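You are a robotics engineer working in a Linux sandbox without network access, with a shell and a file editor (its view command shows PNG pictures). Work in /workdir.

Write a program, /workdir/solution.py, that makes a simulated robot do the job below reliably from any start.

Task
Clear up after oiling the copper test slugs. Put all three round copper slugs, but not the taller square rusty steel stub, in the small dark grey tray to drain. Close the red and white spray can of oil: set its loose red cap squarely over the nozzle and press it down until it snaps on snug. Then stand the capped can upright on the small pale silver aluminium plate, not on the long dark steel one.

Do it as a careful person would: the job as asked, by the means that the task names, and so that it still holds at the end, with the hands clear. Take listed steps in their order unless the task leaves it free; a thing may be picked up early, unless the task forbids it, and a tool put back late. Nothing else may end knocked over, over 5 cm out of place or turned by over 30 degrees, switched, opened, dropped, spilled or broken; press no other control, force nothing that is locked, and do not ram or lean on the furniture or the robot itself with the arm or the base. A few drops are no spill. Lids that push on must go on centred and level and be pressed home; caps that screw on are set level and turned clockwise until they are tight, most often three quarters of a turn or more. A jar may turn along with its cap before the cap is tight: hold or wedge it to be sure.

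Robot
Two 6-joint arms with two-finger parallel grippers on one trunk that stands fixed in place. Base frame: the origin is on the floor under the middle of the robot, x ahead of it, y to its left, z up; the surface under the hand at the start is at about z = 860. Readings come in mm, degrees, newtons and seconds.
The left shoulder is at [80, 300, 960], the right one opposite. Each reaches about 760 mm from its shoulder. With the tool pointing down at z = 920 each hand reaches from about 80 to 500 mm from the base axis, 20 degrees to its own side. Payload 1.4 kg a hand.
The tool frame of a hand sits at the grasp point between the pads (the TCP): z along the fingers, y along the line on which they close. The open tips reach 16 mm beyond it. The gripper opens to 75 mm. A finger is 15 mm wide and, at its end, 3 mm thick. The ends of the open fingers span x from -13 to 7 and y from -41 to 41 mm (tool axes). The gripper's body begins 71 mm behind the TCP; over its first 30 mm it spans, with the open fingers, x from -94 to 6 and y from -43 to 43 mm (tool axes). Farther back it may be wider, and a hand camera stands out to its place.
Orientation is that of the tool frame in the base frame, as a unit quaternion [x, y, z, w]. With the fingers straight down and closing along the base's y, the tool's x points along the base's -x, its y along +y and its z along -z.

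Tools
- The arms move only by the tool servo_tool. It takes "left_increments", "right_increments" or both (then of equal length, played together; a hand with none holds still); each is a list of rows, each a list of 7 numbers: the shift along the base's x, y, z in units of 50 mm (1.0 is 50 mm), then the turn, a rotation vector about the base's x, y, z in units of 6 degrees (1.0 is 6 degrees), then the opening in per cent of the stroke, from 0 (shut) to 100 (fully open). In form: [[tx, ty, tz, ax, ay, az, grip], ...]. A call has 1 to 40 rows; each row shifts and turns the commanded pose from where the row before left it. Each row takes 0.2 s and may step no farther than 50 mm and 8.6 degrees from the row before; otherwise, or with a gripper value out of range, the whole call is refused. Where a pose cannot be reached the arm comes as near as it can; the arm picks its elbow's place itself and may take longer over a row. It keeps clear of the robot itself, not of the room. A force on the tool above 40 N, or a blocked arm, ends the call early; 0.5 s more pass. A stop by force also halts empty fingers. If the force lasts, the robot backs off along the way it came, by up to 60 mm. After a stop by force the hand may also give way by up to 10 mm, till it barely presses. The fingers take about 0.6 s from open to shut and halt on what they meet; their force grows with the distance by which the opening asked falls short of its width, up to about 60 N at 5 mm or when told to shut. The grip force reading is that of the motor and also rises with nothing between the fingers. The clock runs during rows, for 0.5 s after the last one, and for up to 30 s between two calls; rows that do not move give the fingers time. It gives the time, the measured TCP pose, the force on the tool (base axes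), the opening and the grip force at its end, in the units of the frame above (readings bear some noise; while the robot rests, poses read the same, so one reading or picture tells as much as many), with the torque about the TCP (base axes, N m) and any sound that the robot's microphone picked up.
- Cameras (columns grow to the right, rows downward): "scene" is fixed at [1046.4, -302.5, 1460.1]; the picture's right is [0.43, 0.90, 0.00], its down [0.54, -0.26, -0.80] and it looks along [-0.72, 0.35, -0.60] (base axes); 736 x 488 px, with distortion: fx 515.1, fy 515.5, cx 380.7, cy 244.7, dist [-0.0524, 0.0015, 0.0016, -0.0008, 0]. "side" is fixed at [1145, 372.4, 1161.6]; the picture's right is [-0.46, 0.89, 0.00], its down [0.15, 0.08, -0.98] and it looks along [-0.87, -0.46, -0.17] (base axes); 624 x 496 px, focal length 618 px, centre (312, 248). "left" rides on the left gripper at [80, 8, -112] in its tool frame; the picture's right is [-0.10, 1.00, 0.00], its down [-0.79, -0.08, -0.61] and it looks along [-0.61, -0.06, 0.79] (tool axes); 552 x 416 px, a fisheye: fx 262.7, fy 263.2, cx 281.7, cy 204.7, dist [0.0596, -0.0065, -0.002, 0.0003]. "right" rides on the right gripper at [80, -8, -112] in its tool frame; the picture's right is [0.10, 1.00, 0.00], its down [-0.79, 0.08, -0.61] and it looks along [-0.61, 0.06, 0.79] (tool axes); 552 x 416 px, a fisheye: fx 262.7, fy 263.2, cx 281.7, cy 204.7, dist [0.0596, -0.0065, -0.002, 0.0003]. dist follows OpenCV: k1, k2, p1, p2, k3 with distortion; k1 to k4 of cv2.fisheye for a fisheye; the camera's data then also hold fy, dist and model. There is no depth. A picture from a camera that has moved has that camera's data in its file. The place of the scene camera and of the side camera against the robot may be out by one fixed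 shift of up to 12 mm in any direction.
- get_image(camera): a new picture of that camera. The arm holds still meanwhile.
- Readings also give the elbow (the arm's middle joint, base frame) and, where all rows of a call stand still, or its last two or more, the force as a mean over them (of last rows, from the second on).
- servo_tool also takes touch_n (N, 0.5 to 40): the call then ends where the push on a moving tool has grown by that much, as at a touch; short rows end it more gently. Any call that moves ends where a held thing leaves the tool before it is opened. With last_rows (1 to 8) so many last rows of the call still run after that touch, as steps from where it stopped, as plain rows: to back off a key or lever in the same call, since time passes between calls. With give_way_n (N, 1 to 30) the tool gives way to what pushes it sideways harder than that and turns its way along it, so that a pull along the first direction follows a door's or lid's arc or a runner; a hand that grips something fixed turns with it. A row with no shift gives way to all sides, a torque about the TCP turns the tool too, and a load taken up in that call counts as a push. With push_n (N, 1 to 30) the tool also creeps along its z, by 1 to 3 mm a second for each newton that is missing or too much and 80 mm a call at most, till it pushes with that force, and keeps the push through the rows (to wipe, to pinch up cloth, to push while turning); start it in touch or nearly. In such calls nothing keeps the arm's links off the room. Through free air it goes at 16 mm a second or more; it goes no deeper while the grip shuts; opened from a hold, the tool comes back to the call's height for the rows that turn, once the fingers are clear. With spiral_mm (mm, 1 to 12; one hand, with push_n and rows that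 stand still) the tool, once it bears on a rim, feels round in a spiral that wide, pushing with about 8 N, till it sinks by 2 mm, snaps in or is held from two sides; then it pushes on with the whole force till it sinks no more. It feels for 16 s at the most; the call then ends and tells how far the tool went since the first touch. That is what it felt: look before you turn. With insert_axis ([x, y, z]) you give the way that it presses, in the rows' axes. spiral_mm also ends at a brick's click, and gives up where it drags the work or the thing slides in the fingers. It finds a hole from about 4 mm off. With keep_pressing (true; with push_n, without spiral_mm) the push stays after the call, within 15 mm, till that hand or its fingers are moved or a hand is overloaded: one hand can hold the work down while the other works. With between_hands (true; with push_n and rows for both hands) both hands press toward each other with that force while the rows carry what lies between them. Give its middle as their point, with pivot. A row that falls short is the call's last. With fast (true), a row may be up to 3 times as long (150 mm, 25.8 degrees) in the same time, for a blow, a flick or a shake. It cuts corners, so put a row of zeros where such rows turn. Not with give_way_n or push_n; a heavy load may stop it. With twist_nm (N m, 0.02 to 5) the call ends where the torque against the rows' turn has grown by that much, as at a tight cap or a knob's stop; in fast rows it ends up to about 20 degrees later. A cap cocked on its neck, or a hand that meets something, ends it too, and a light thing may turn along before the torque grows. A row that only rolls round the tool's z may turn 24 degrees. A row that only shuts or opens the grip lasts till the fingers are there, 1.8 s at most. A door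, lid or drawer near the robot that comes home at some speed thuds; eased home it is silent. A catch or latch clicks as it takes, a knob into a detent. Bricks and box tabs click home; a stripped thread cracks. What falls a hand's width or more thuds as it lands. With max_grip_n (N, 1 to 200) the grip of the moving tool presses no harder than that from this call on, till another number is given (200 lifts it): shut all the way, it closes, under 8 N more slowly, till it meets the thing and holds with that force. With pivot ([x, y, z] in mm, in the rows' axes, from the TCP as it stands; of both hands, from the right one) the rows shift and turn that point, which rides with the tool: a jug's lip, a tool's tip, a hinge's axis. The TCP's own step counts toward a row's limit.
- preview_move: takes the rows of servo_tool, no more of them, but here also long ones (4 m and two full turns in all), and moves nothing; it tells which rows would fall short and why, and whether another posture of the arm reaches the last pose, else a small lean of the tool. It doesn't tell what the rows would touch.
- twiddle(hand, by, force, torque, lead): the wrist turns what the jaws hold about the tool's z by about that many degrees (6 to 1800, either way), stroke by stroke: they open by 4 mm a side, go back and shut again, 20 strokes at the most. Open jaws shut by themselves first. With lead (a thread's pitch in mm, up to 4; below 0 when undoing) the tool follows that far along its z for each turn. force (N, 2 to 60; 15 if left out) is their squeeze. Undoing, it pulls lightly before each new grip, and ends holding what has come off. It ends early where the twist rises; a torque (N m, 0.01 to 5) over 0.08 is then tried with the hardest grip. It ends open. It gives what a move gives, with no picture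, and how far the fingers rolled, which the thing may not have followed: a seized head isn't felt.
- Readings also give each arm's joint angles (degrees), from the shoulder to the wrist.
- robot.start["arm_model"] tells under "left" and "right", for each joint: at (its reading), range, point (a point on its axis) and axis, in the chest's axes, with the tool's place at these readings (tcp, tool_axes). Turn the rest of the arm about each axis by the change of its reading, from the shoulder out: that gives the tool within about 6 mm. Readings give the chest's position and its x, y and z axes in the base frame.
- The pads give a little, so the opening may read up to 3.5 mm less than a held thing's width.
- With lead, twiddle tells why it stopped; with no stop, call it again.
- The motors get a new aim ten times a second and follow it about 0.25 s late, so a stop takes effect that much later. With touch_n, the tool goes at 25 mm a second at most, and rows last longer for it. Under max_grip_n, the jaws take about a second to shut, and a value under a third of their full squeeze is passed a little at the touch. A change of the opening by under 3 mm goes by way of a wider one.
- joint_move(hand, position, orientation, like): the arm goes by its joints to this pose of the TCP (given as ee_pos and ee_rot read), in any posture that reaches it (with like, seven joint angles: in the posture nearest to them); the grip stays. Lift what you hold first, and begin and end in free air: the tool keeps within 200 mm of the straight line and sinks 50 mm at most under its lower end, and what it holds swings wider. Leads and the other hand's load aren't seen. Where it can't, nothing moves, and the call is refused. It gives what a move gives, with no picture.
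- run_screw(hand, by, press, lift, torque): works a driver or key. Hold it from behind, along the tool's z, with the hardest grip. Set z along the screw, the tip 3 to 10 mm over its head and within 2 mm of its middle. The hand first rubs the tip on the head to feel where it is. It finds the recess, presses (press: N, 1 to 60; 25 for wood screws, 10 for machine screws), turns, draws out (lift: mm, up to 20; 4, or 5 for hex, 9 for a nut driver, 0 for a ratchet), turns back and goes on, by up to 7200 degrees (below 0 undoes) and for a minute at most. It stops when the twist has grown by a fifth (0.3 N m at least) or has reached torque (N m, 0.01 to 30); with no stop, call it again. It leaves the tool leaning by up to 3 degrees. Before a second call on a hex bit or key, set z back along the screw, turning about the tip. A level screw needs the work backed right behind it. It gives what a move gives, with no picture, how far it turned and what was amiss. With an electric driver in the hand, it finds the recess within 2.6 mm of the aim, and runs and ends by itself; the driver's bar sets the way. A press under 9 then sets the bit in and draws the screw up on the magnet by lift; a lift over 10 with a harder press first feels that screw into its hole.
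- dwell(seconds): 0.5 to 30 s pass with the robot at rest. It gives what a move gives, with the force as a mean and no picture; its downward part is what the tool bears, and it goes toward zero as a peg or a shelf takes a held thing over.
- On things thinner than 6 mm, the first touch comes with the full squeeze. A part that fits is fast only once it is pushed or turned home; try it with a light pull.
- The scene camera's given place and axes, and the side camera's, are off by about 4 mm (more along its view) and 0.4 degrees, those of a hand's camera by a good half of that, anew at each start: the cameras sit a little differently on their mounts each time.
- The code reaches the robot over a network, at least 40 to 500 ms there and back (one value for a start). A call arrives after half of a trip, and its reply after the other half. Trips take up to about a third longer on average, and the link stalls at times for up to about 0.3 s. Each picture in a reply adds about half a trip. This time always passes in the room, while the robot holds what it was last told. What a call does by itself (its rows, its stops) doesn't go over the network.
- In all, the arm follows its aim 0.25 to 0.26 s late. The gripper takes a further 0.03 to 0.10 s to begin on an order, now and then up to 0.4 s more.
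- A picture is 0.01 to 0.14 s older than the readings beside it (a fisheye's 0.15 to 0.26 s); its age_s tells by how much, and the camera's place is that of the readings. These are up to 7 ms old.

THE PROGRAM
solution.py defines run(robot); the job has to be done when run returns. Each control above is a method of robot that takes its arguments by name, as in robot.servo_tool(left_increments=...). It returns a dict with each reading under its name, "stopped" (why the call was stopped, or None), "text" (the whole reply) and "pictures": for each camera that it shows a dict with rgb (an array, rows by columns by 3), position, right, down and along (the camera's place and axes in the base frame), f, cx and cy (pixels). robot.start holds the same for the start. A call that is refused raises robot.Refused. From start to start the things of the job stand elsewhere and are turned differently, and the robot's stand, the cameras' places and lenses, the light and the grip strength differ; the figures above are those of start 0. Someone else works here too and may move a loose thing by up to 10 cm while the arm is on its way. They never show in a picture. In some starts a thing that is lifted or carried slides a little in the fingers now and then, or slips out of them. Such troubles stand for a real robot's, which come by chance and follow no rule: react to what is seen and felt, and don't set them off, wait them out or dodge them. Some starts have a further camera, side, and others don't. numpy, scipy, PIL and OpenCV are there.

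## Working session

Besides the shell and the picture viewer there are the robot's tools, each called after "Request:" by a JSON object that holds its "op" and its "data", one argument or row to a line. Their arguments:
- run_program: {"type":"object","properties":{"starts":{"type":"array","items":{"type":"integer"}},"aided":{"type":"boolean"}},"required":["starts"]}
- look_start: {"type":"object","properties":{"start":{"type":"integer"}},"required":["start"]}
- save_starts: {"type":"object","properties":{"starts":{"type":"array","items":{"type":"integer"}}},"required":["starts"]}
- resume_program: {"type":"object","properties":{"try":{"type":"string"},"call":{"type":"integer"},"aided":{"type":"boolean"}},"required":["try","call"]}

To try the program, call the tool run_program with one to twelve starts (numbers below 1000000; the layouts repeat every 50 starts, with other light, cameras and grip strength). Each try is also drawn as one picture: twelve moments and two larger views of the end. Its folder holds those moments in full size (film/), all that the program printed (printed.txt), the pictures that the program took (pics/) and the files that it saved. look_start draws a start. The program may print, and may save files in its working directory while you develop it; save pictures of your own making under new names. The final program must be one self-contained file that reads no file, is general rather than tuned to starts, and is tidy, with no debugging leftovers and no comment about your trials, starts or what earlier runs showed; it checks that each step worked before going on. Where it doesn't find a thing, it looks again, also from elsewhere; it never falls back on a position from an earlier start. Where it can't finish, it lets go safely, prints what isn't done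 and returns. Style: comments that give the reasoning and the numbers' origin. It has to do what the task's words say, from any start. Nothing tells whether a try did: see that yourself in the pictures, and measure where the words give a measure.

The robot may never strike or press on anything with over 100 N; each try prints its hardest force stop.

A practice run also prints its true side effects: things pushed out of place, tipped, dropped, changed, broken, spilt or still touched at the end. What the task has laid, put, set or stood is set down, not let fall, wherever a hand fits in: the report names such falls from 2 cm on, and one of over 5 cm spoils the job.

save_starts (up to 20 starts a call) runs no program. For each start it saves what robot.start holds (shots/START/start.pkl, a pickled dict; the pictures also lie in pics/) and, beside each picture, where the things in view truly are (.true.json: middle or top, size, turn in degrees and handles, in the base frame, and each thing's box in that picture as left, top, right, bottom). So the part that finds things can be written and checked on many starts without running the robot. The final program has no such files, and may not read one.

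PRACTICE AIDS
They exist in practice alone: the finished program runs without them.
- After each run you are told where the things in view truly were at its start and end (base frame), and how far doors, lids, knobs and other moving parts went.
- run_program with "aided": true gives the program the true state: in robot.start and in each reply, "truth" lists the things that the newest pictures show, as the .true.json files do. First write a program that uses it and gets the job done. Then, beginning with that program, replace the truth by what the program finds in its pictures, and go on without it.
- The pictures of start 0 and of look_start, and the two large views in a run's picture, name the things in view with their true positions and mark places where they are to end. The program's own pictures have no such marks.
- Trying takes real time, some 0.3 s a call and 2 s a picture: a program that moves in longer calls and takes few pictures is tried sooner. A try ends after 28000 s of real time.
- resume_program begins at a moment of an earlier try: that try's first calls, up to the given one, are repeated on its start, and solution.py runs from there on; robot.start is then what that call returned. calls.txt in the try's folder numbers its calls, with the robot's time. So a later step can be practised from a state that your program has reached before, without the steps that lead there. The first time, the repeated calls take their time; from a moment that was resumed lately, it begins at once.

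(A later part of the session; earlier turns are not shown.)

```bash
cd /workdir/dev; cat src/5_planner.py
```

```text
# ---------------------------------------------------------------- planning

# How each thing is held: the TCP's height over its foot, the leans to choose from (best first)
# and the point from which the hand comes in (ahead, left, up).  The finger tips end 17 mm below
# the TCP.  Beyond 55 degrees the hand camera would touch the bench; under 65 degrees the
# gripper's body would touch the top of the can.
Style = namedtuple("Style", "height leans approach")
LOW_LEANS, HIGH_LEANS = [30, 38, 20, 45, 50, 55], [70, 65, 75, 80]
STYLES = {SMALL_SLUG: Style(24, LOW_LEANS, [-15, 0, 40]),
          TALL_SLUG: Style(46, [38, 30, 45, 52, 22, 60], [-15, 0, 45]),
          CAP: Style(27, LOW_LEANS, [-15, 0, 52]),
          CAN: Style(100, HIGH_LEANS, [-70, 0, 15]), CAPPED_CAN: Style(105, HIGH_LEANS, [-70, 0, 15])}
PICK_SPARE, RELEASE_SPARE = 7.0, 4.5  # room between each open jaw and the thing
AMPLE_GAP, IMPOSSIBLE = 18.0, -1000.0
HARDEST_PUSH = 20.0  # the cap snaps at about 12 N; at 24 N the arm lags so far that it stops
LIFT = 25.0
EASY, DETOUR_COST, BLOCKED = 10.0, 12.0, 1e5

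# Where a thing may go: points under its middle, a bonus for each, the point from which it
# comes in (ahead, left, up), what it is put on, and the hardest downward push needed there.
Goals = namedtuple("Goals", "points bonus hover support push")
Move = namedtuple("Move", "score arm thing grasp find_goals")
Route = namedtuple("Route", "cost poses room")


def offset(poses, way):
    """The tool poses shifted by a way that is given along their heading, leftward and upward."""
    return shift(about(Z, heading_of(poses))[..., :3, :3] @ np.asarray(way, float)) @ poses


def approach(poses, thing):
    """Where the open hand comes from to a grasp, and where it withdraws to."""
    return offset(poses, STYLES[thing.shape].approach)


def jaw_opening(thing, spare):
    return min(2 * thing.shape.radius + 2 * spare, FULL_OPENING)


def lenient(gap):
    """The fingers may brush the tray or a slug in it, by up to 6 mm, if nothing else will do:
    they come down with a push of a few newtons only."""
    return np.maximum(gap, (gap + 6) / 4)


def worth(gap):
    """The score of a gap: no better beyond an ample one, and much worse in the last 2 mm."""
    return np.minimum(gap, AMPLE_GAP) - 6 * np.clip(2 - gap, 0, 3)


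class Planner:
    def __init__(self, scene):
        self.scene = scene
        self.free_ground = None

    def mark_ground(self):
        """Between the things of the job, and before them up to the edge, the bench is free of
        other clutter.  That holds for where they stood at first."""
        scene = self.scene
        if self.free_ground is None:
            points = np.array([thing.middle[:2] for thing in scene.standing() if thing is not scene.stub])
            front = [[scene.edge + 12, y] for y in (points[:, 1].min() - 100, points[:, 1].max() + 100)]
            self.free_ground = cv2.convexHull(np.float32([*points, *front]))

    def depth_in_ground(self, point):
        if self.free_ground is None:
            return 0.0
        return cv2.pointPolygonTest(self.free_ground, (float(point[0]), float(point[1])), True)

    def room(self, arm, poses, opening, own=None, support=None, load=np.zeros((0, 3))):
        """For each pose, the least room that the arm has, with a load of points in the tool frame.

        The fingers are placed by sight; the rest of the arm is 5 mm less sure.
        """
        fingers, finger_radii = arm.finger_spheres(poses, opening)
        fingers = np.concatenate([fingers, apply(poses, load)], -2)
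        finger_radii = np.r_[finger_radii, np.zeros(len(load))]
        others, other_radii = arm.other_spheres(poses)
        room = [(others[..., 2] - BENCH - other_radii).min(-1) - 5]
        for thing in self.scene.standing():
            if thing is not own:
                room.append((thing.distance(others) - other_radii).min(-1) - 5)
                if thing is not support:
                    gaps = (thing.distance(fingers) - finger_radii).min(-1)
                    room.append(lenient(gaps) if self.scene.tray.covers(thing.middle, 0) else gaps)
        return np.min(room, 0)

    def rate(self, arm, thing, holds, goals, spare=RELEASE_SPARE, headings=None):
        """For each hold and goal point: the score and the tool pose of the best heading.

        A hold is the tool's pose from the point under the thing's middle, at heading 0.
        """
        points = np.reshape(goals.points, (-1, 1, 3))
        radial = bearing(points - arm.base)
        if headings is None:
            headings = radial + [-45, -30, -18, -8, 0, 8, 18, 30, 45]
        poses = shift(points) @ about(Z, headings + 0 * radial) @ holds[:, None, None]
        gaps = np.minimum(arm.slack(offset(poses, goals.hover)), arm.slack(arm.pushing(poses, -goals.push)))
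        for stage in (poses, approach(poses, thing)):
            gaps = np.minimum(gaps, arm.slack(stage))
            good = gaps > 0
            gaps[good] = np.minimum(gaps[good], self.room(
                arm, stage[good], jaw_opening(thing, spare), thing, goals.support))
        # Other things being equal, the wrist is best straight.
        scores = worth(gaps) - 0.05 * np.abs((headings - radial + 180) % 360 - 180)
        scores = np.where(gaps > 0, scores, IMPOSSIBLE)
        best = np.argmax(scores, -1)[..., None]
        return (np.take_along_axis(scores, best, -1)[..., 0],
                np.take_along_axis(poses, best[..., None, None], 2)[:, :, 0])

    # ---- where things may go

    def room_for(self, thing, points):
        reach = norm(thing.shape.half[1:]) if thing.lying else thing.shape.radius
        return np.min([other.distance(points + 2 * Z) - reach
                       for other in self.scene.standing() if other is not thing], 0)

    def tray_spots(self, slug):
        """Spots in the tray, each with a bonus for the room that it leaves for the later slugs."""
        scene = self.scene
        spots = grid(np.linspace(-52, 52, 13), np.linspace(-32, 32, 8), [TRAY_FLOOR])
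        points = apply(scene.tray.pose, spots)
        room = self.room_for(slug, points)
        points, room = points[room > 4], room[room > 4]
        # It arrives 20 mm above the wall.
        goals = Goals(points, 0.5 * np.minimum(room, 12), [-12, 0, TRAY.height + 18], None, 3)
        later = [other for other in scene.slugs
                 if other is not slug and not scene.tray.covers(other.middle, 0)]
        if not later or not len(points):
            return goals
        # The tall slug is held above the others' tops and needs the least room: it comes last.
        eases = [self.ease(other, slug, goals) for other in later[::-1]]
        ease = eases[0]
        if len(later) == 2:
            ease = np.minimum(ease, np.minimum(eases[1][:, :, None], eases[1][:, None, :]).max(0))
        return goals._replace(bonus=goals.bonus + 1.5 * (np.clip(ease.max(0), -25, 14) - 14))

    def ease(self, slug, earlier, goals):
        """[b, a]: the room for putting a slug on spot b once the earlier one stands on spot a."""
        style, points, eases = STYLES[slug.shape], goals.points, []
        for arm in self.scene.arms:
            scores, poses = self.rate(arm, slug, tool_pose(style.height * Z, 0, style.leans[1::2]), goals)
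            best = np.argmax(scores, 0), np.arange(len(points))
            fingers, radii = arm.finger_spheres(poses[best], jaw_opening(slug, RELEASE_SPARE))
            gaps = (earlier.shape.distance(fingers[:, None] - points[:, None]) - radii).min(-1)
            eases.append(np.minimum(worth(lenient(gaps)), scores[best][:, None]))
        # A slug is set down to within about 5 mm, which is counted double here.
        apart = norm(points - points[:, None], axis=2) - slug.shape.radius - earlier.shape.radius
        return np.minimum(np.max(eases, 0), worth(2 * apart - 4))

    def can_top(self, cap):
        # It arrives 14 mm above the nozzle.
        can = self.scene.can
        return Goals(np.array([place(can.pose) + CAP_SEAT * Z]), 0,
                     [0, 0, CAN.height - CAP_SEAT + 14], can, HARDEST_PUSH)

    def plate_spots(self, can):
        offsets = grid([-20, 0, 20], [-6, 0, 6], [0])
        points = apply(self.scene.plate.pose, offsets + PLATE.height * Z)
        return Goals(points, -0.5 * norm(offsets, axis=1), [0, 0, 21], self.scene.plate, 3)

    def bench_spots(self, thing, near=None, spacing=15):
        """Free spots on the bench: best clear of the edge, far from other things, and near the
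        given point."""
        low = [self.scene.edge + 14 + thing.shape.radius, WORK_LOW[1]]
        points = grid(*(np.arange(a, b, spacing) for a, b in zip(low, WORK_HIGH)), [BENCH])
        depths = np.array([self.depth_in_ground(point) for point in points])
        room = self.room_for(thing, points)
        usable = (depths > thing.shape.radius) & (room > 15) & ~self.scene.tray.covers(points, 0)
        bonus = 0.1 * np.minimum(depths, 50) + 0.06 * np.minimum(room, 100) - 6
        if near is not None:
            bonus -= norm(points - near, axis=1)
        return Goals(points[usable], bonus[usable], [0, 0, LIFT], None, 3)

    # ---- choosing grasps and ways

    def direct_move(self, thing, goals):
        """The best grasp with which one hand takes a thing to one of the goals."""
        style, best = STYLES[thing.shape], Move(IMPOSSIBLE, None, thing, None, None)
        height, headings = style.height, None
        if thing.lying:  # the jaws go across its axis
            height, headings = 22, bearing(thing.pose[:3, 2]) + np.array([0, 180])
        holds = tool_pose(height * Z, 0, style.leans)
        here = Goals(thing.middle - thing.rest_height * Z, 0, LIFT * Z, None, 0)
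        for arm in self.scene.arms:
            picks, grasps = self.rate(arm, thing, holds, here, PICK_SPARE, headings)
            usable = picks[:, 0] > IMPOSSIBLE
            if not usable.any() or not len(goals.points):
                continue
            places, poses = self.rate(arm, thing, holds[usable], goals)
            # The tightest place counts most; the sum breaks ties.
            scores = (np.minimum(picks[usable], places) + 0.3 * (picks[usable] + places)
                      - 0.6 * np.flatnonzero(usable)[:, None] + goals.bonus)
            for hold in np.argsort(-scores.max(1))[:3]:
                point = np.argmax(scores[hold])
                if scores[hold, point] > max(best.score, IMPOSSIBLE / 2):
                    grasp, end = grasps[usable][hold, 0], offset(poses[hold, point], goals.hover)
                    there = self.route(arm, arm.rest, approach(grasp, thing),
                                       jaw_opening(thing, PICK_SPARE))
                    onward = self.route(arm, shift(LIFT * Z) @ grasp, end, 2 * thing.shape.radius,
                                        thing, inv(grasp) @ thing.pose)
                    score = scores[hold, point] - there.cost / 200 - onward.cost / 60
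                    if score > best.score:
                        best = Move(score, arm, thing, grasp, None)
        return best

    def by_way_of_bench(self, thing, onward):
        """The best move of a thing to a spot on the bench; onward() rates what can follow then."""
        best, start = Move(IMPOSSIBLE, None, thing, None, None), thing.pose
        spots = self.bench_spots(thing, spacing=45)
        for point, bonus in zip(spots.points, spots.bonus):
            move = self.direct_move(thing, spots._replace(points=point[None], bonus=bonus))
            if move.score > max(best.score, IMPOSSIBLE / 2):
                thing.pose = shift((point - thing.middle) * [1, 1, 0]) @ start
                score = min(move.score - bonus, onward()) + bonus
                thing.pose = start
                if score > best.score:
                    best = move._replace(score=score, find_goals=partial(self.bench_spots, near=point))
        return best._replace(score=best.score - DETOUR_COST)

    def next_move(self, things, find_goals):
        """Move the easiest of the things.  If none is easy, see whether it helps to hand one
        over to the other arm by way of the bench, or to stand the can elsewhere first."""
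        def best(*moves):
            return max(moves, key=lambda move: move.score - 4 * (move.thing.shape is TALL_SLUG))

        def easiest():
            return best(*(self.direct_move(thing, find_goals(thing)) for thing in things))

        move = easiest()._replace(find_goals=find_goals)
        for thing in things:
            if move.score < EASY:
                goals = find_goals(thing)
                move = best(move, self.by_way_of_bench(thing, lambda: self.direct_move(thing, goals).score))
        if move.score < 0 and self.scene.can not in things:
            move = best(move, self.by_way_of_bench(self.scene.can, lambda: easiest().score))
        return move

    def hold_of(self, arm):
        """The hold under which what the arm holds would rest flat."""
        thing = arm.held
        hold = shift(thing.rest_height * Z) @ thing.levelling @ shift(-thing.middle) @ arm.pose
        return about(Z, -heading_of(hold)) @ hold

    def placing(self, arm, goals):
        """The best goal point for what the arm holds, and the tool pose there; or None."""
        scores, poses = (part[0] for part in self.rate(arm, arm.held, self.hold_of(arm)[None], goals))
        scores = scores + goals.bonus - 0.03 * norm(place(poses) - place(arm.pose), axis=1)
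        if scores.size and scores.max() > IMPOSSIBLE / 2:
            return goals.points[np.argmax(scores)], poses[np.argmax(scores)]
        return None

    def route(self, arm, start, goal, opening, thing=None, hold=None):
        """The best way to a goal: up, across and down.

        An arm reaches less far higher up, so it may draw back as it rises.  A thing that is
        carried stays low and over the bench, in case it slips; an empty hand keeps well clear.
        """
        ample, climb, load = 35, 0.5, np.zeros((0, 3))
        if thing:
            ample, climb, load = 16, 3.0, apply(hold, thing.shape.skin[::5])
        low, routes = min(start[2, 3], goal[2, 3]), []
        aside = np.cross(place(goal) - place(start), Z)
        aside /= norm(aside) + 1e-9
        for height, slope, detour in itertools.product(np.arange(low, max(low + 1, 1140), 20),
                                                       (0, 0.4, 0.8, 1.2), (0, -70, 70, -140, 140)):
            rises = [max(height - pose[2, 3], 0) for pose in (start, goal)]
            ends = [offset(pose, [-slope * rise, 0, rise]) for pose, rise in zip((start, goal), rises)]
            via = shift(detour * aside) @ moved(ends[0], difference(*ends) / 2)
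            cost = climb * (height - low) + abs(detour) + 0.3 * slope * sum(rises)
            if detour and (thing or height < 1000):
                cost += 10 * max(-self.depth_in_ground(place(via)), 0)
            routes.append((cost, [start, ends[0], via, ends[1], goal]))
        best = Route(np.inf, None, None)
        for cost, waypoints in sorted(routes, key=lambda route: route[0]):
            if cost >= best.cost:
                break
            steps = [difference(a, b) for a, b in zip(waypoints, waypoints[1:])]
            shares = [np.linspace(0, 1, int(norm(step) / 15) + 1, endpoint=False) for step in steps]
            poses = np.concatenate([moved(pose, np.outer(share, step))
                                    for pose, step, share in zip(waypoints, steps, shares)] + [[goal]])
            room = self.room(arm, poses, opening, own=thing, load=load)
            # The joints need no margin for errors of sight: 8 degrees are ample for them.
            gaps = np.minimum(room, arm.slack(poses) * ample / 16)
            # The ends may be tight already; that is no fault of the way.
            wanted = np.minimum.reduce([np.full(len(poses), ample)] + [
                gaps[i] + 0.2 * norm(place(poses) - place(poses[i]), axis=1) for i in (0, -1)])
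            cost += np.sum(np.maximum(wanted - gaps, 0) ** 2) * 60 / ample
            cost += BLOCKED * (gaps.min() < min(gaps[0], gaps[-1], 2) - 2)
            if cost < best.cost:
                best = Route(cost, poses, room)
        return best
```

```bash
cd /workdir/dev; cat src/6_job.py; cat hooks.py; cat build.sh; cat ed.py; cat t_dump.py; cat replay.py
```

```text
# ---------------------------------------------------------------- the job

# Further places and headings from which the left hand (mirrored: the right) overlooks the bench.
LOOKOUTS = [([400, 130, 1120], -5), ([430, 400, 1120], -55)]


class Replan(Setback):
    """Something is not as planned, but the estimates are up to date."""


class Job:
    def __init__(self, robot):
        self.scene = Scene(robot)
        self.planner = Planner(self.scene)
        self.arms = self.scene.arms

    # ---- getting about and looking

    def begin(self):
        """The hands may start round or beside a thing: straight up, then back and up."""
        for arm in self.arms:
            raised = shift(70 * Z) @ arm.pose
            back = tool_pose([arm.rest[0, 3] - 20, raised[1, 3], 1060], 0, 25)
            arm.go([raised], speed=120)
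            arm.go([back, arm.rest], speed=300)

    def travel(self, arm, goal):
        """Go to a goal, with a halt for a look before the arm comes nearer to anything than it
        is sure of its own place."""
        thing = arm.held
        for halts_left in (3, 2, 1, 0):
            route = self.planner.route(arm, arm.target, goal, arm.opening, thing, thing and thing.local)
            if route.cost >= BLOCKED and goal is not arm.rest:
                raise Setback(f"the {arm.name} arm has no clear way")
            doubt = arm.doubt(route.poses)
            unsure = np.flatnonzero((route.room < doubt) & (doubt > 6))
            halt = max(unsure[0], 1) if len(unsure) and halts_left else None
            arm.go(route.poses[:halt], speed=170 if thing else 300)
            if halt is None:
                return
            if goal is arm.rest:
                self.scene.look(arm)
            else:
                self.look(arm)

    def rest(self, arm):
        if norm(place(arm.target) - place(arm.rest)) > 40:
            self.travel(arm, arm.rest)

    def look(self, arm, *needed):
        """Look, and break off if a thing has gone or has been moved."""
        before = [(thing, thing.middle, thing.doubted) for thing in self.scene.standing()]
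        self.scene.look(arm)
        for thing, _, doubted in before:
            if thing.doubted and (thing in needed or not (doubted or arm.held)):
                raise Setback(f"the {thing.name} is not to be seen where it was")
        for thing, middle, _ in before:
            if norm(thing.middle - middle) > 15:
                raise Replan(f"the {thing.name} has been moved")

    def survey(self):
        """Find every thing; for one that is missing, look again from elsewhere."""
        for arm in self.arms:
            self.rest(arm)
        self.scene.survey()
        for (point, heading), arm in itertools.product(LOOKOUTS, self.arms):
            if self.missing():
                arm.go([tool_pose(np.multiply(point, [1, arm.side, 1]), heading * arm.side, 35)], speed=300)
                self.scene.survey()
                arm.go([arm.rest], speed=300)

    def missing(self):
        return [thing for thing in self.scene.things if not thing.known or thing.doubted]

    def settle(self, arm, aim, needed, tolerance, tries=3):
        """Go to aim() and look, until the hand is there to within the tolerance, level."""
        for _ in range(tries):
            arm.go([aim()], speed=80)
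            arm.centre()
            self.look(arm, *needed)
            miss = norm((place(aim()) - place(arm.pose))[:2])
            if miss < tolerance:
                return
        if miss > 3 * tolerance:
            raise Replan(f"the {arm.name} hand stays {miss:.0f} mm off its aim")

    # ---- picking up and setting down

    def pick(self, move):
        arm, thing = move.arm, move.thing
        for other in self.arms:
            if other is not arm:
                self.rest(other)
        planned_at = thing.middle

        def grasp():  # it follows the thing as the estimate of its place improves
            return shift(thing.middle - planned_at) @ move.grasp

        arm.set_opening(jaw_opening(thing, PICK_SPARE))
        self.travel(arm, approach(grasp(), thing))
        self.settle(arm, lambda: approach(grasp(), thing), [thing], 2.0)
        if arm.slack(grasp()) < -8:
            raise Replan(f"the {thing.name} lies farther off than it seemed")
        self.settle(arm, grasp, [thing], 3.0, tries=2)
        arm.set_opening(0)
        width = arm.opening
        if abs(width - 2 * thing.shape.radius) > 5:  # the pads give by up to 3.5 mm
            arm.set_opening(jaw_opening(thing, PICK_SPARE))
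            arm.go([approach(arm.target, thing)], speed=80)
            raise Setback(f"the jaws closed to {width:.0f} mm, not on the {thing.name}")
        self.scene.attach(thing, arm)
        arm.go([arm.target], push=thing.shape.weight, rest=0)
        arm.go([shift(LIFT * Z) @ arm.target], speed=80)
        self.look(arm)

    def deliver(self, arm, find_goals):
        """Bring what the arm holds over a goal, until a look finds it there, and put it on."""
        thing = arm.held
        for _ in range(4):
            goals = find_goals(thing)
            placing = self.planner.placing(arm, goals)
            if placing is None:
                raise Setback(f"the {thing.name} can't be put in its place with this hold")
            point, pose = placing
            step = difference(arm.target, offset(pose, goals.hover))
            if norm(step[:3]) < 20 and norm(step[3:]) < 12:
                if goals.support is self.scene.can:
                    return self.put_cap_on(arm, heading_of(pose), goals.hover[2])
                return self.set_down(arm, point, heading_of(pose), goals.hover)
            self.travel(arm, offset(pose, goals.hover))
            self.look(arm, goals.support)
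        raise Setback(f"the place for the {thing.name} keeps changing")

    def set_down(self, arm, point, heading, hover):
        thing = arm.held

        def aim(way):
            return offset(shift(point) @ about(Z, heading) @ self.planner.hold_of(arm), way)

        arm.go([aim(hover)], speed=80)
        arm.go([aim([0, 0, min(hover[2], 35)]), aim(12 * Z)], speed=60)
        arm.centre(1.5)
        # The height is unsure by some millimetres, so the thing is felt down: the push turns
        # from bearing its weight to 2.5 N downward, and then to nothing.
        arm.go([aim(0 * Z)], speed=40)
        arm.go([arm.target], push=-2.5, rest=2)
        arm.go([arm.target], push=0)
        self.scene.detach(arm)
        arm.set_opening(jaw_opening(thing, RELEASE_SPARE))
        arm.go([approach(arm.target, thing)], speed=80)
        self.look(arm, thing)

    def put_cap_on(self, arm, heading, hover):
        scene, cap, can = self.scene, self.scene.cap, self.scene.can

        def aim(height):
            return (shift(place(can.pose) + (CAP_SEAT + height) * Z) @ about(Z, heading)
                    @ self.planner.hold_of(arm))

        for _ in range(3):
            self.settle(arm, lambda: aim(hover), [can], 2.0)
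            arm.sounds = []
            try:
                # Here the rim is round the nozzle and the top of the dome, but still free.
                self.settle(arm, lambda: aim(14), [can], 1.2, tries=4)
                arm.go([aim(0)], push=-3, speed=25)
                for push in np.arange(6, HARDEST_PUSH + 1, 2):
                    if not arm.heard("snap"):
                        arm.go([arm.target], push=-push, rest=0)
                arm.go([arm.target], push=0)
            except Setback:
                if not arm.heard("snap"):  # whatever follows must not drag the can along
                    arm.go([shift((aim(hover) - arm.target)[2, 3] * Z) @ arm.target], push=0, speed=60)
                    raise
            if arm.heard("snap"):
                scene.things.remove(cap)
                can.shape, arm.held = CAPPED_CAN, None
                arm.set_opening(FULL_OPENING)
                arm.go([approach(arm.target, cap)], speed=80)
                return self.look(arm, can)
            print("The cap did not snap on; lifting it to try again.")
        arm.go([aim(hover)], speed=60)
        raise Setback("the cap does not snap on")

    def empty_hands(self):
        """Stand on the bench whatever a hand still holds; note what has slipped out."""
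        for arm in self.arms:
            thing = arm.held
            if thing:
                arm.set_opening(0)
                if arm.opening > 10:
                    arm.go([arm.target], push=thing.shape.weight)
                    self.scene.look(arm)
                    self.deliver(arm, self.planner.bench_spots)
                else:
                    print(f"The {thing.name} has slipped out of the {arm.name} hand.")
                    self.scene.detach(arm)
                    thing.doubted = True
                    arm.go([offset(arm.target, [-15, 0, 30])], push=0, speed=80)

    # ---- the steps in their order

    def steps_left(self):
        """(what is not done, the things to move for it, where they go)."""
        scene, planner, steps = self.scene, self.planner, []

        def rests_on(thing, support, margin):
            return (thing.known and support.known and not thing.doubted and not thing.holder
                    and support.covers(thing.middle, margin))

        slugs = [slug for slug in scene.slugs if not rests_on(slug, scene.tray, 10)]
        if slugs:
            steps.append((f"{len(slugs)} of the slugs not in the tray", slugs, planner.tray_spots))
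        if scene.cap in scene.things:
            steps.append(("the cap not on the can", [scene.cap], planner.can_top))
        if not rests_on(scene.can, scene.plate, 30) or scene.can.lying:
            steps.append(("the can not on the aluminium plate", [scene.can], planner.plate_spots))
        return steps

    def work_on(self):
        """Move one thing after the other, for as long as all things stay in sight."""
        move = None
        for _ in range(20):  # five moves do the job; the rest allows for detours and changes
            if not self.steps_left():
                return
            try:
                if not (move and move.arm.held):
                    _, things, find_goals = self.steps_left()[0]
                    move = self.planner.next_move(things, find_goals)
                    if move.score < IMPOSSIBLE / 2:
                        raise Setback(f"no hand has a clear way to move the {things[0].name}")
                    self.pick(move)
                self.deliver(move.arm, move.find_goals)
            except Replan as news:
                print(f"Planning anew: {news}.")

    def work(self):
        """Look the whole bench over and work on, until that look shows that nothing is left."""
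        for _ in range(10):
            try:
                self.empty_hands()
                self.survey()
                lost = [thing.name for thing in self.missing() if thing is not self.scene.stub]
                if lost:
                    return print("Not found: " + ", ".join(lost) + ".")
                if not self.steps_left():
                    return
                self.planner.mark_ground()
                self.work_on()
            except Setback as setback:
                print(f"Setback: {setback}.")

    def withdraw(self):
        self.empty_hands()
        for arm in self.arms:
            self.rest(arm)


def run(robot):
    job = Job(robot)
    for stage in (job.begin, job.work, job.withdraw):
        try:
            stage()
        except (Setback, robot.Refused) as trouble:
            print(f"Broken off: {trouble}.")
    left = [step[0] for step in job.steps_left()]
    print("Not done: " + "; ".join(left) + "." if left else "All done.")


# ================= development hooks (not part of the final program)
import pickle, time, sys, traceback
np.set_printoptions(precision=1, suppress=True, linewidth=200)
_N={'can':'penetrating oil can','cap':'lid','tall slug':'tall copper slug','tray':'offcut tray','stub':'rusty steel stub','plate':'aluminium coupon'}
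_T={}; _LOG=open('log.txt','w'); _K=[0]; _CALLS=[]; _CLOCK=[0]
def _log(*a): print(*a,file=_LOG,flush=True)
class _Spy:
    def __init__(s,r): s.r=r; s.start=r.start; s.Refused=r.Refused; s.note(r.start)
    def note(s,g):
        for t in g.get('truth',[]) or []: _T[t['name']]=t
        _CLOCK[0]=g.get('clock',_CLOCK[0]); return g
    def get_image(s,camera): g=s.note(s.r.get_image(camera=camera)); _CALLS.append(('image',camera,g)); return g
    def servo_tool(s,**k): g=s.note(s.r.servo_tool(**k)); _CALLS.append(('servo',k,g)); return g
def _err(t):
    ns=[_N[t.name]] if t.name in _N else ['medium copper slug','short copper slug']
    es=[t.middle-[0,0,7*(t.shape is CAPPED_CAN)]-_T[n]['centre'] for n in ns if n in _T]
    return min(es,key=norm) if es else np.zeros(3)
def _overlay(view,sc):
    im=view.rgb.copy()
    for t in sc.known():
        dp=view.depth_without(t)
        for o in view.outlines(t,60):
            uv=view.project(o.points)
            for p,v in zip(uv,view.visible(o.points,uv,dp)): cv2.circle(im,tuple(np.round(p.clip(-999,9999)*16).astype(int).tolist()),11,(0,255,0) if v else (0,0,255),-1,cv2.LINE_AA,4)
    return im
_upd=Scene.update
def _update(sc,views,everywhere):
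    t0=time.process_time(); before={t:t.middle for t in sc.known()}; _upd(sc,views,everywhere); _K[0]+=1
    E={t:_err(t) for t in sc.known()}; mid=np.median([e for e in E.values()],0)*[1,1,0] if E else 0
    for v in views: sc.shade(v)
    _log('  L%d c%d t%.0f'%(_K[0],len(_CALLS),_CLOCK[0]),' '.join('%s%s:%.2f%s%s'%(t.name[:3],'?'*bool(t.doubted)+'*'*bool(t.holder),sc.check(t,views)[0],str((E[t]-mid).round(0).astype(int).tolist()).replace(' ','') if norm(E[t]-mid)>2.5 else '','>>%.0f'%norm(t.middle-before[t]) if t in before and norm(t.middle-before[t])>6 else '') for t in sc.known()),'%.1fs'%(time.process_time()-t0))
    for v in views:
        if v.body in sc.arms and not everywhere:
            a=v.body; _log('      at',place(a.pose),'lag',difference(a.target,a.pose),'err',difference(a.reading,a.pose),('held %s tilt %.1f'%(apply(inv(a.pose),a.held.middle[None])[0],tilt_of(a.held.pose))) if a.held else '')
    ims=[_overlay(v,sc) for v in views]; h=max(i.shape[0] for i in ims)
    cv2.imwrite('L%03d.jpg'%_K[0],np.hstack([np.pad(i,((0,h-i.shape[0]),(0,0),(0,0))) for i in ims])[...,::-1])
Scene.update=_update
def _wrap(cls,name,fmt):
    f=getattr(cls,name)
    def g(*a,**k):
        t0=time.process_time(); r=f(*a,**k); _log(name,fmt(r,*a,**k),'%.1fs'%(time.process_time()-t0)); return r
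    setattr(cls,name,g)
_wrap(Planner,'next_move',lambda m,*a:'%s %s score %.0f lean %.0f head %.0f relay %s'%(m.thing.name,m.arm.name,m.score,180-tilt_of(m.grasp),heading_of(m.grasp),getattr(m.find_goals,'keywords','')) if m.arm else 'NONE')
_wrap(Arm,'set_opening',lambda r,a,w,**k:'%s %.0f -> %.1f force %.0f'%(a.name,w,a.opening,a.reply[a.name+'_finger_force']))
_note=Arm.note
def _n(a,reply):
    _note(a,reply)
    if reply.get('heard') or reply['stopped']: _log('  !! c%d'%len(_CALLS),reply.get('heard'),reply['stopped'],'push %.1f'%a.push,'opening',a.opening)
Arm.note=_n
_print=print
def print(*a,**k):
    _print(*a,**k)
    if 'file' not in k: _print('PRINT',*a,file=_LOG,flush=True)
_run=run
def run(robot):
    spy=_Spy(robot)
    try: _run(spy)
    except Exception: _log(traceback.format_exc()); raise
    finally:
        _log('END t%.0f'%_CLOCK[0],{n:(t['centre'],t.get('tilt')) for n,t in _T.items() if 'slug' in n or n in _N.values()})
        pickle.dump((robot.start,_CALLS),open('calls.pkl','wb'))
cd /workdir/dev; cat src/[0-9]_*.py > prog.py
if [ "$1" = dev ]; then cat prog.py hooks.py > ../solution.py; fi
if [ "$1" = final ]; then cp prog.py ../solution.py; fi
def sub(f,a,b):
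    f=[g for g in __import__('glob').glob('/workdir/dev/src/%s*'%f)][0]; s=open(f).read(); assert s.count(a)==1,(f,a,s.count(a)); open(f,'w').write(s.replace(a,b))
def between(f,a,b,new):
    f=[g for g in __import__('glob').glob('/workdir/dev/src/%s*'%f)][0]; s=open(f).read(); i=s.index(a); j=s.index(b,i) if b else len(s); open(f,'w').write(s[:i]+new+s[j:])
"""Replays a try with the prog.py it ran with and pickles (scene, views) after each look."""
import sys,os,pickle,glob,numpy as np
import prog; from prog import *
d=glob.glob('/workdir/runs/%s*'%sys.argv[1])[0]; start,calls=pickle.load(open(d+'/calls.pkl','rb'))
class R:
    class Refused(Exception): pass
    def __init__(s): s.start=start; s.i=0
    def nxt(s,kind):
        if s.i>=min(len(calls),int(sys.argv[2])) or calls[s.i][0]!=kind: print('diverged at',s.i); pickle.dump(OUT,open('/tmp/dump_%s.pkl'%sys.argv[1],'wb')); sys.exit()
        s.i+=1; return calls[s.i-1][2]
    def get_image(s,camera): return s.nxt('image')
    def servo_tool(s,**k): return s.nxt('servo')
r=R(); OUT=[]
u=Scene.update
def up(sc,views,e):
    u(sc,views,e)
    OUT.append(dict(c=r.i,things={t.name:(t.pose,t.shape is CAPPED_CAN,t.holder and t.holder.name) for t in sc.known()},arms={a.name:(a.pose,a.reading,a.opening,a.mount) for a in sc.arms},views=[(v.body.name,v.body.pose,v.mount) for v in views]))
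Scene.update=up
run(r); pickle.dump(OUT,open('/tmp/dump_%s.pkl'%sys.argv[1],'wb'))
"""Replays a recorded try's replies into the current dev build (until the calls differ in kind)."""
import sys,os,pickle,runpy,glob
d=glob.glob('/workdir/runs/%s*'%sys.argv[1])[0]; start,calls=pickle.load(open(d+'/calls.pkl','rb'))
os.makedirs('/tmp/rp',exist_ok=True); os.chdir('/tmp/rp')
class R:
    class Refused(Exception): pass
    def __init__(s): s.start=start; s.i=0
    def nxt(s,kind):
        if s.i>=len(calls) or calls[s.i][0]!=kind: print('diverged at',s.i); sys.exit()
        s.i+=1; return calls[s.i-1][2]
    def get_image(s,camera): return s.nxt('image')
    def servo_tool(s,**k): return s.nxt('servo')
runpy.run_path('/workdir/solution.py')['run'](R())
```

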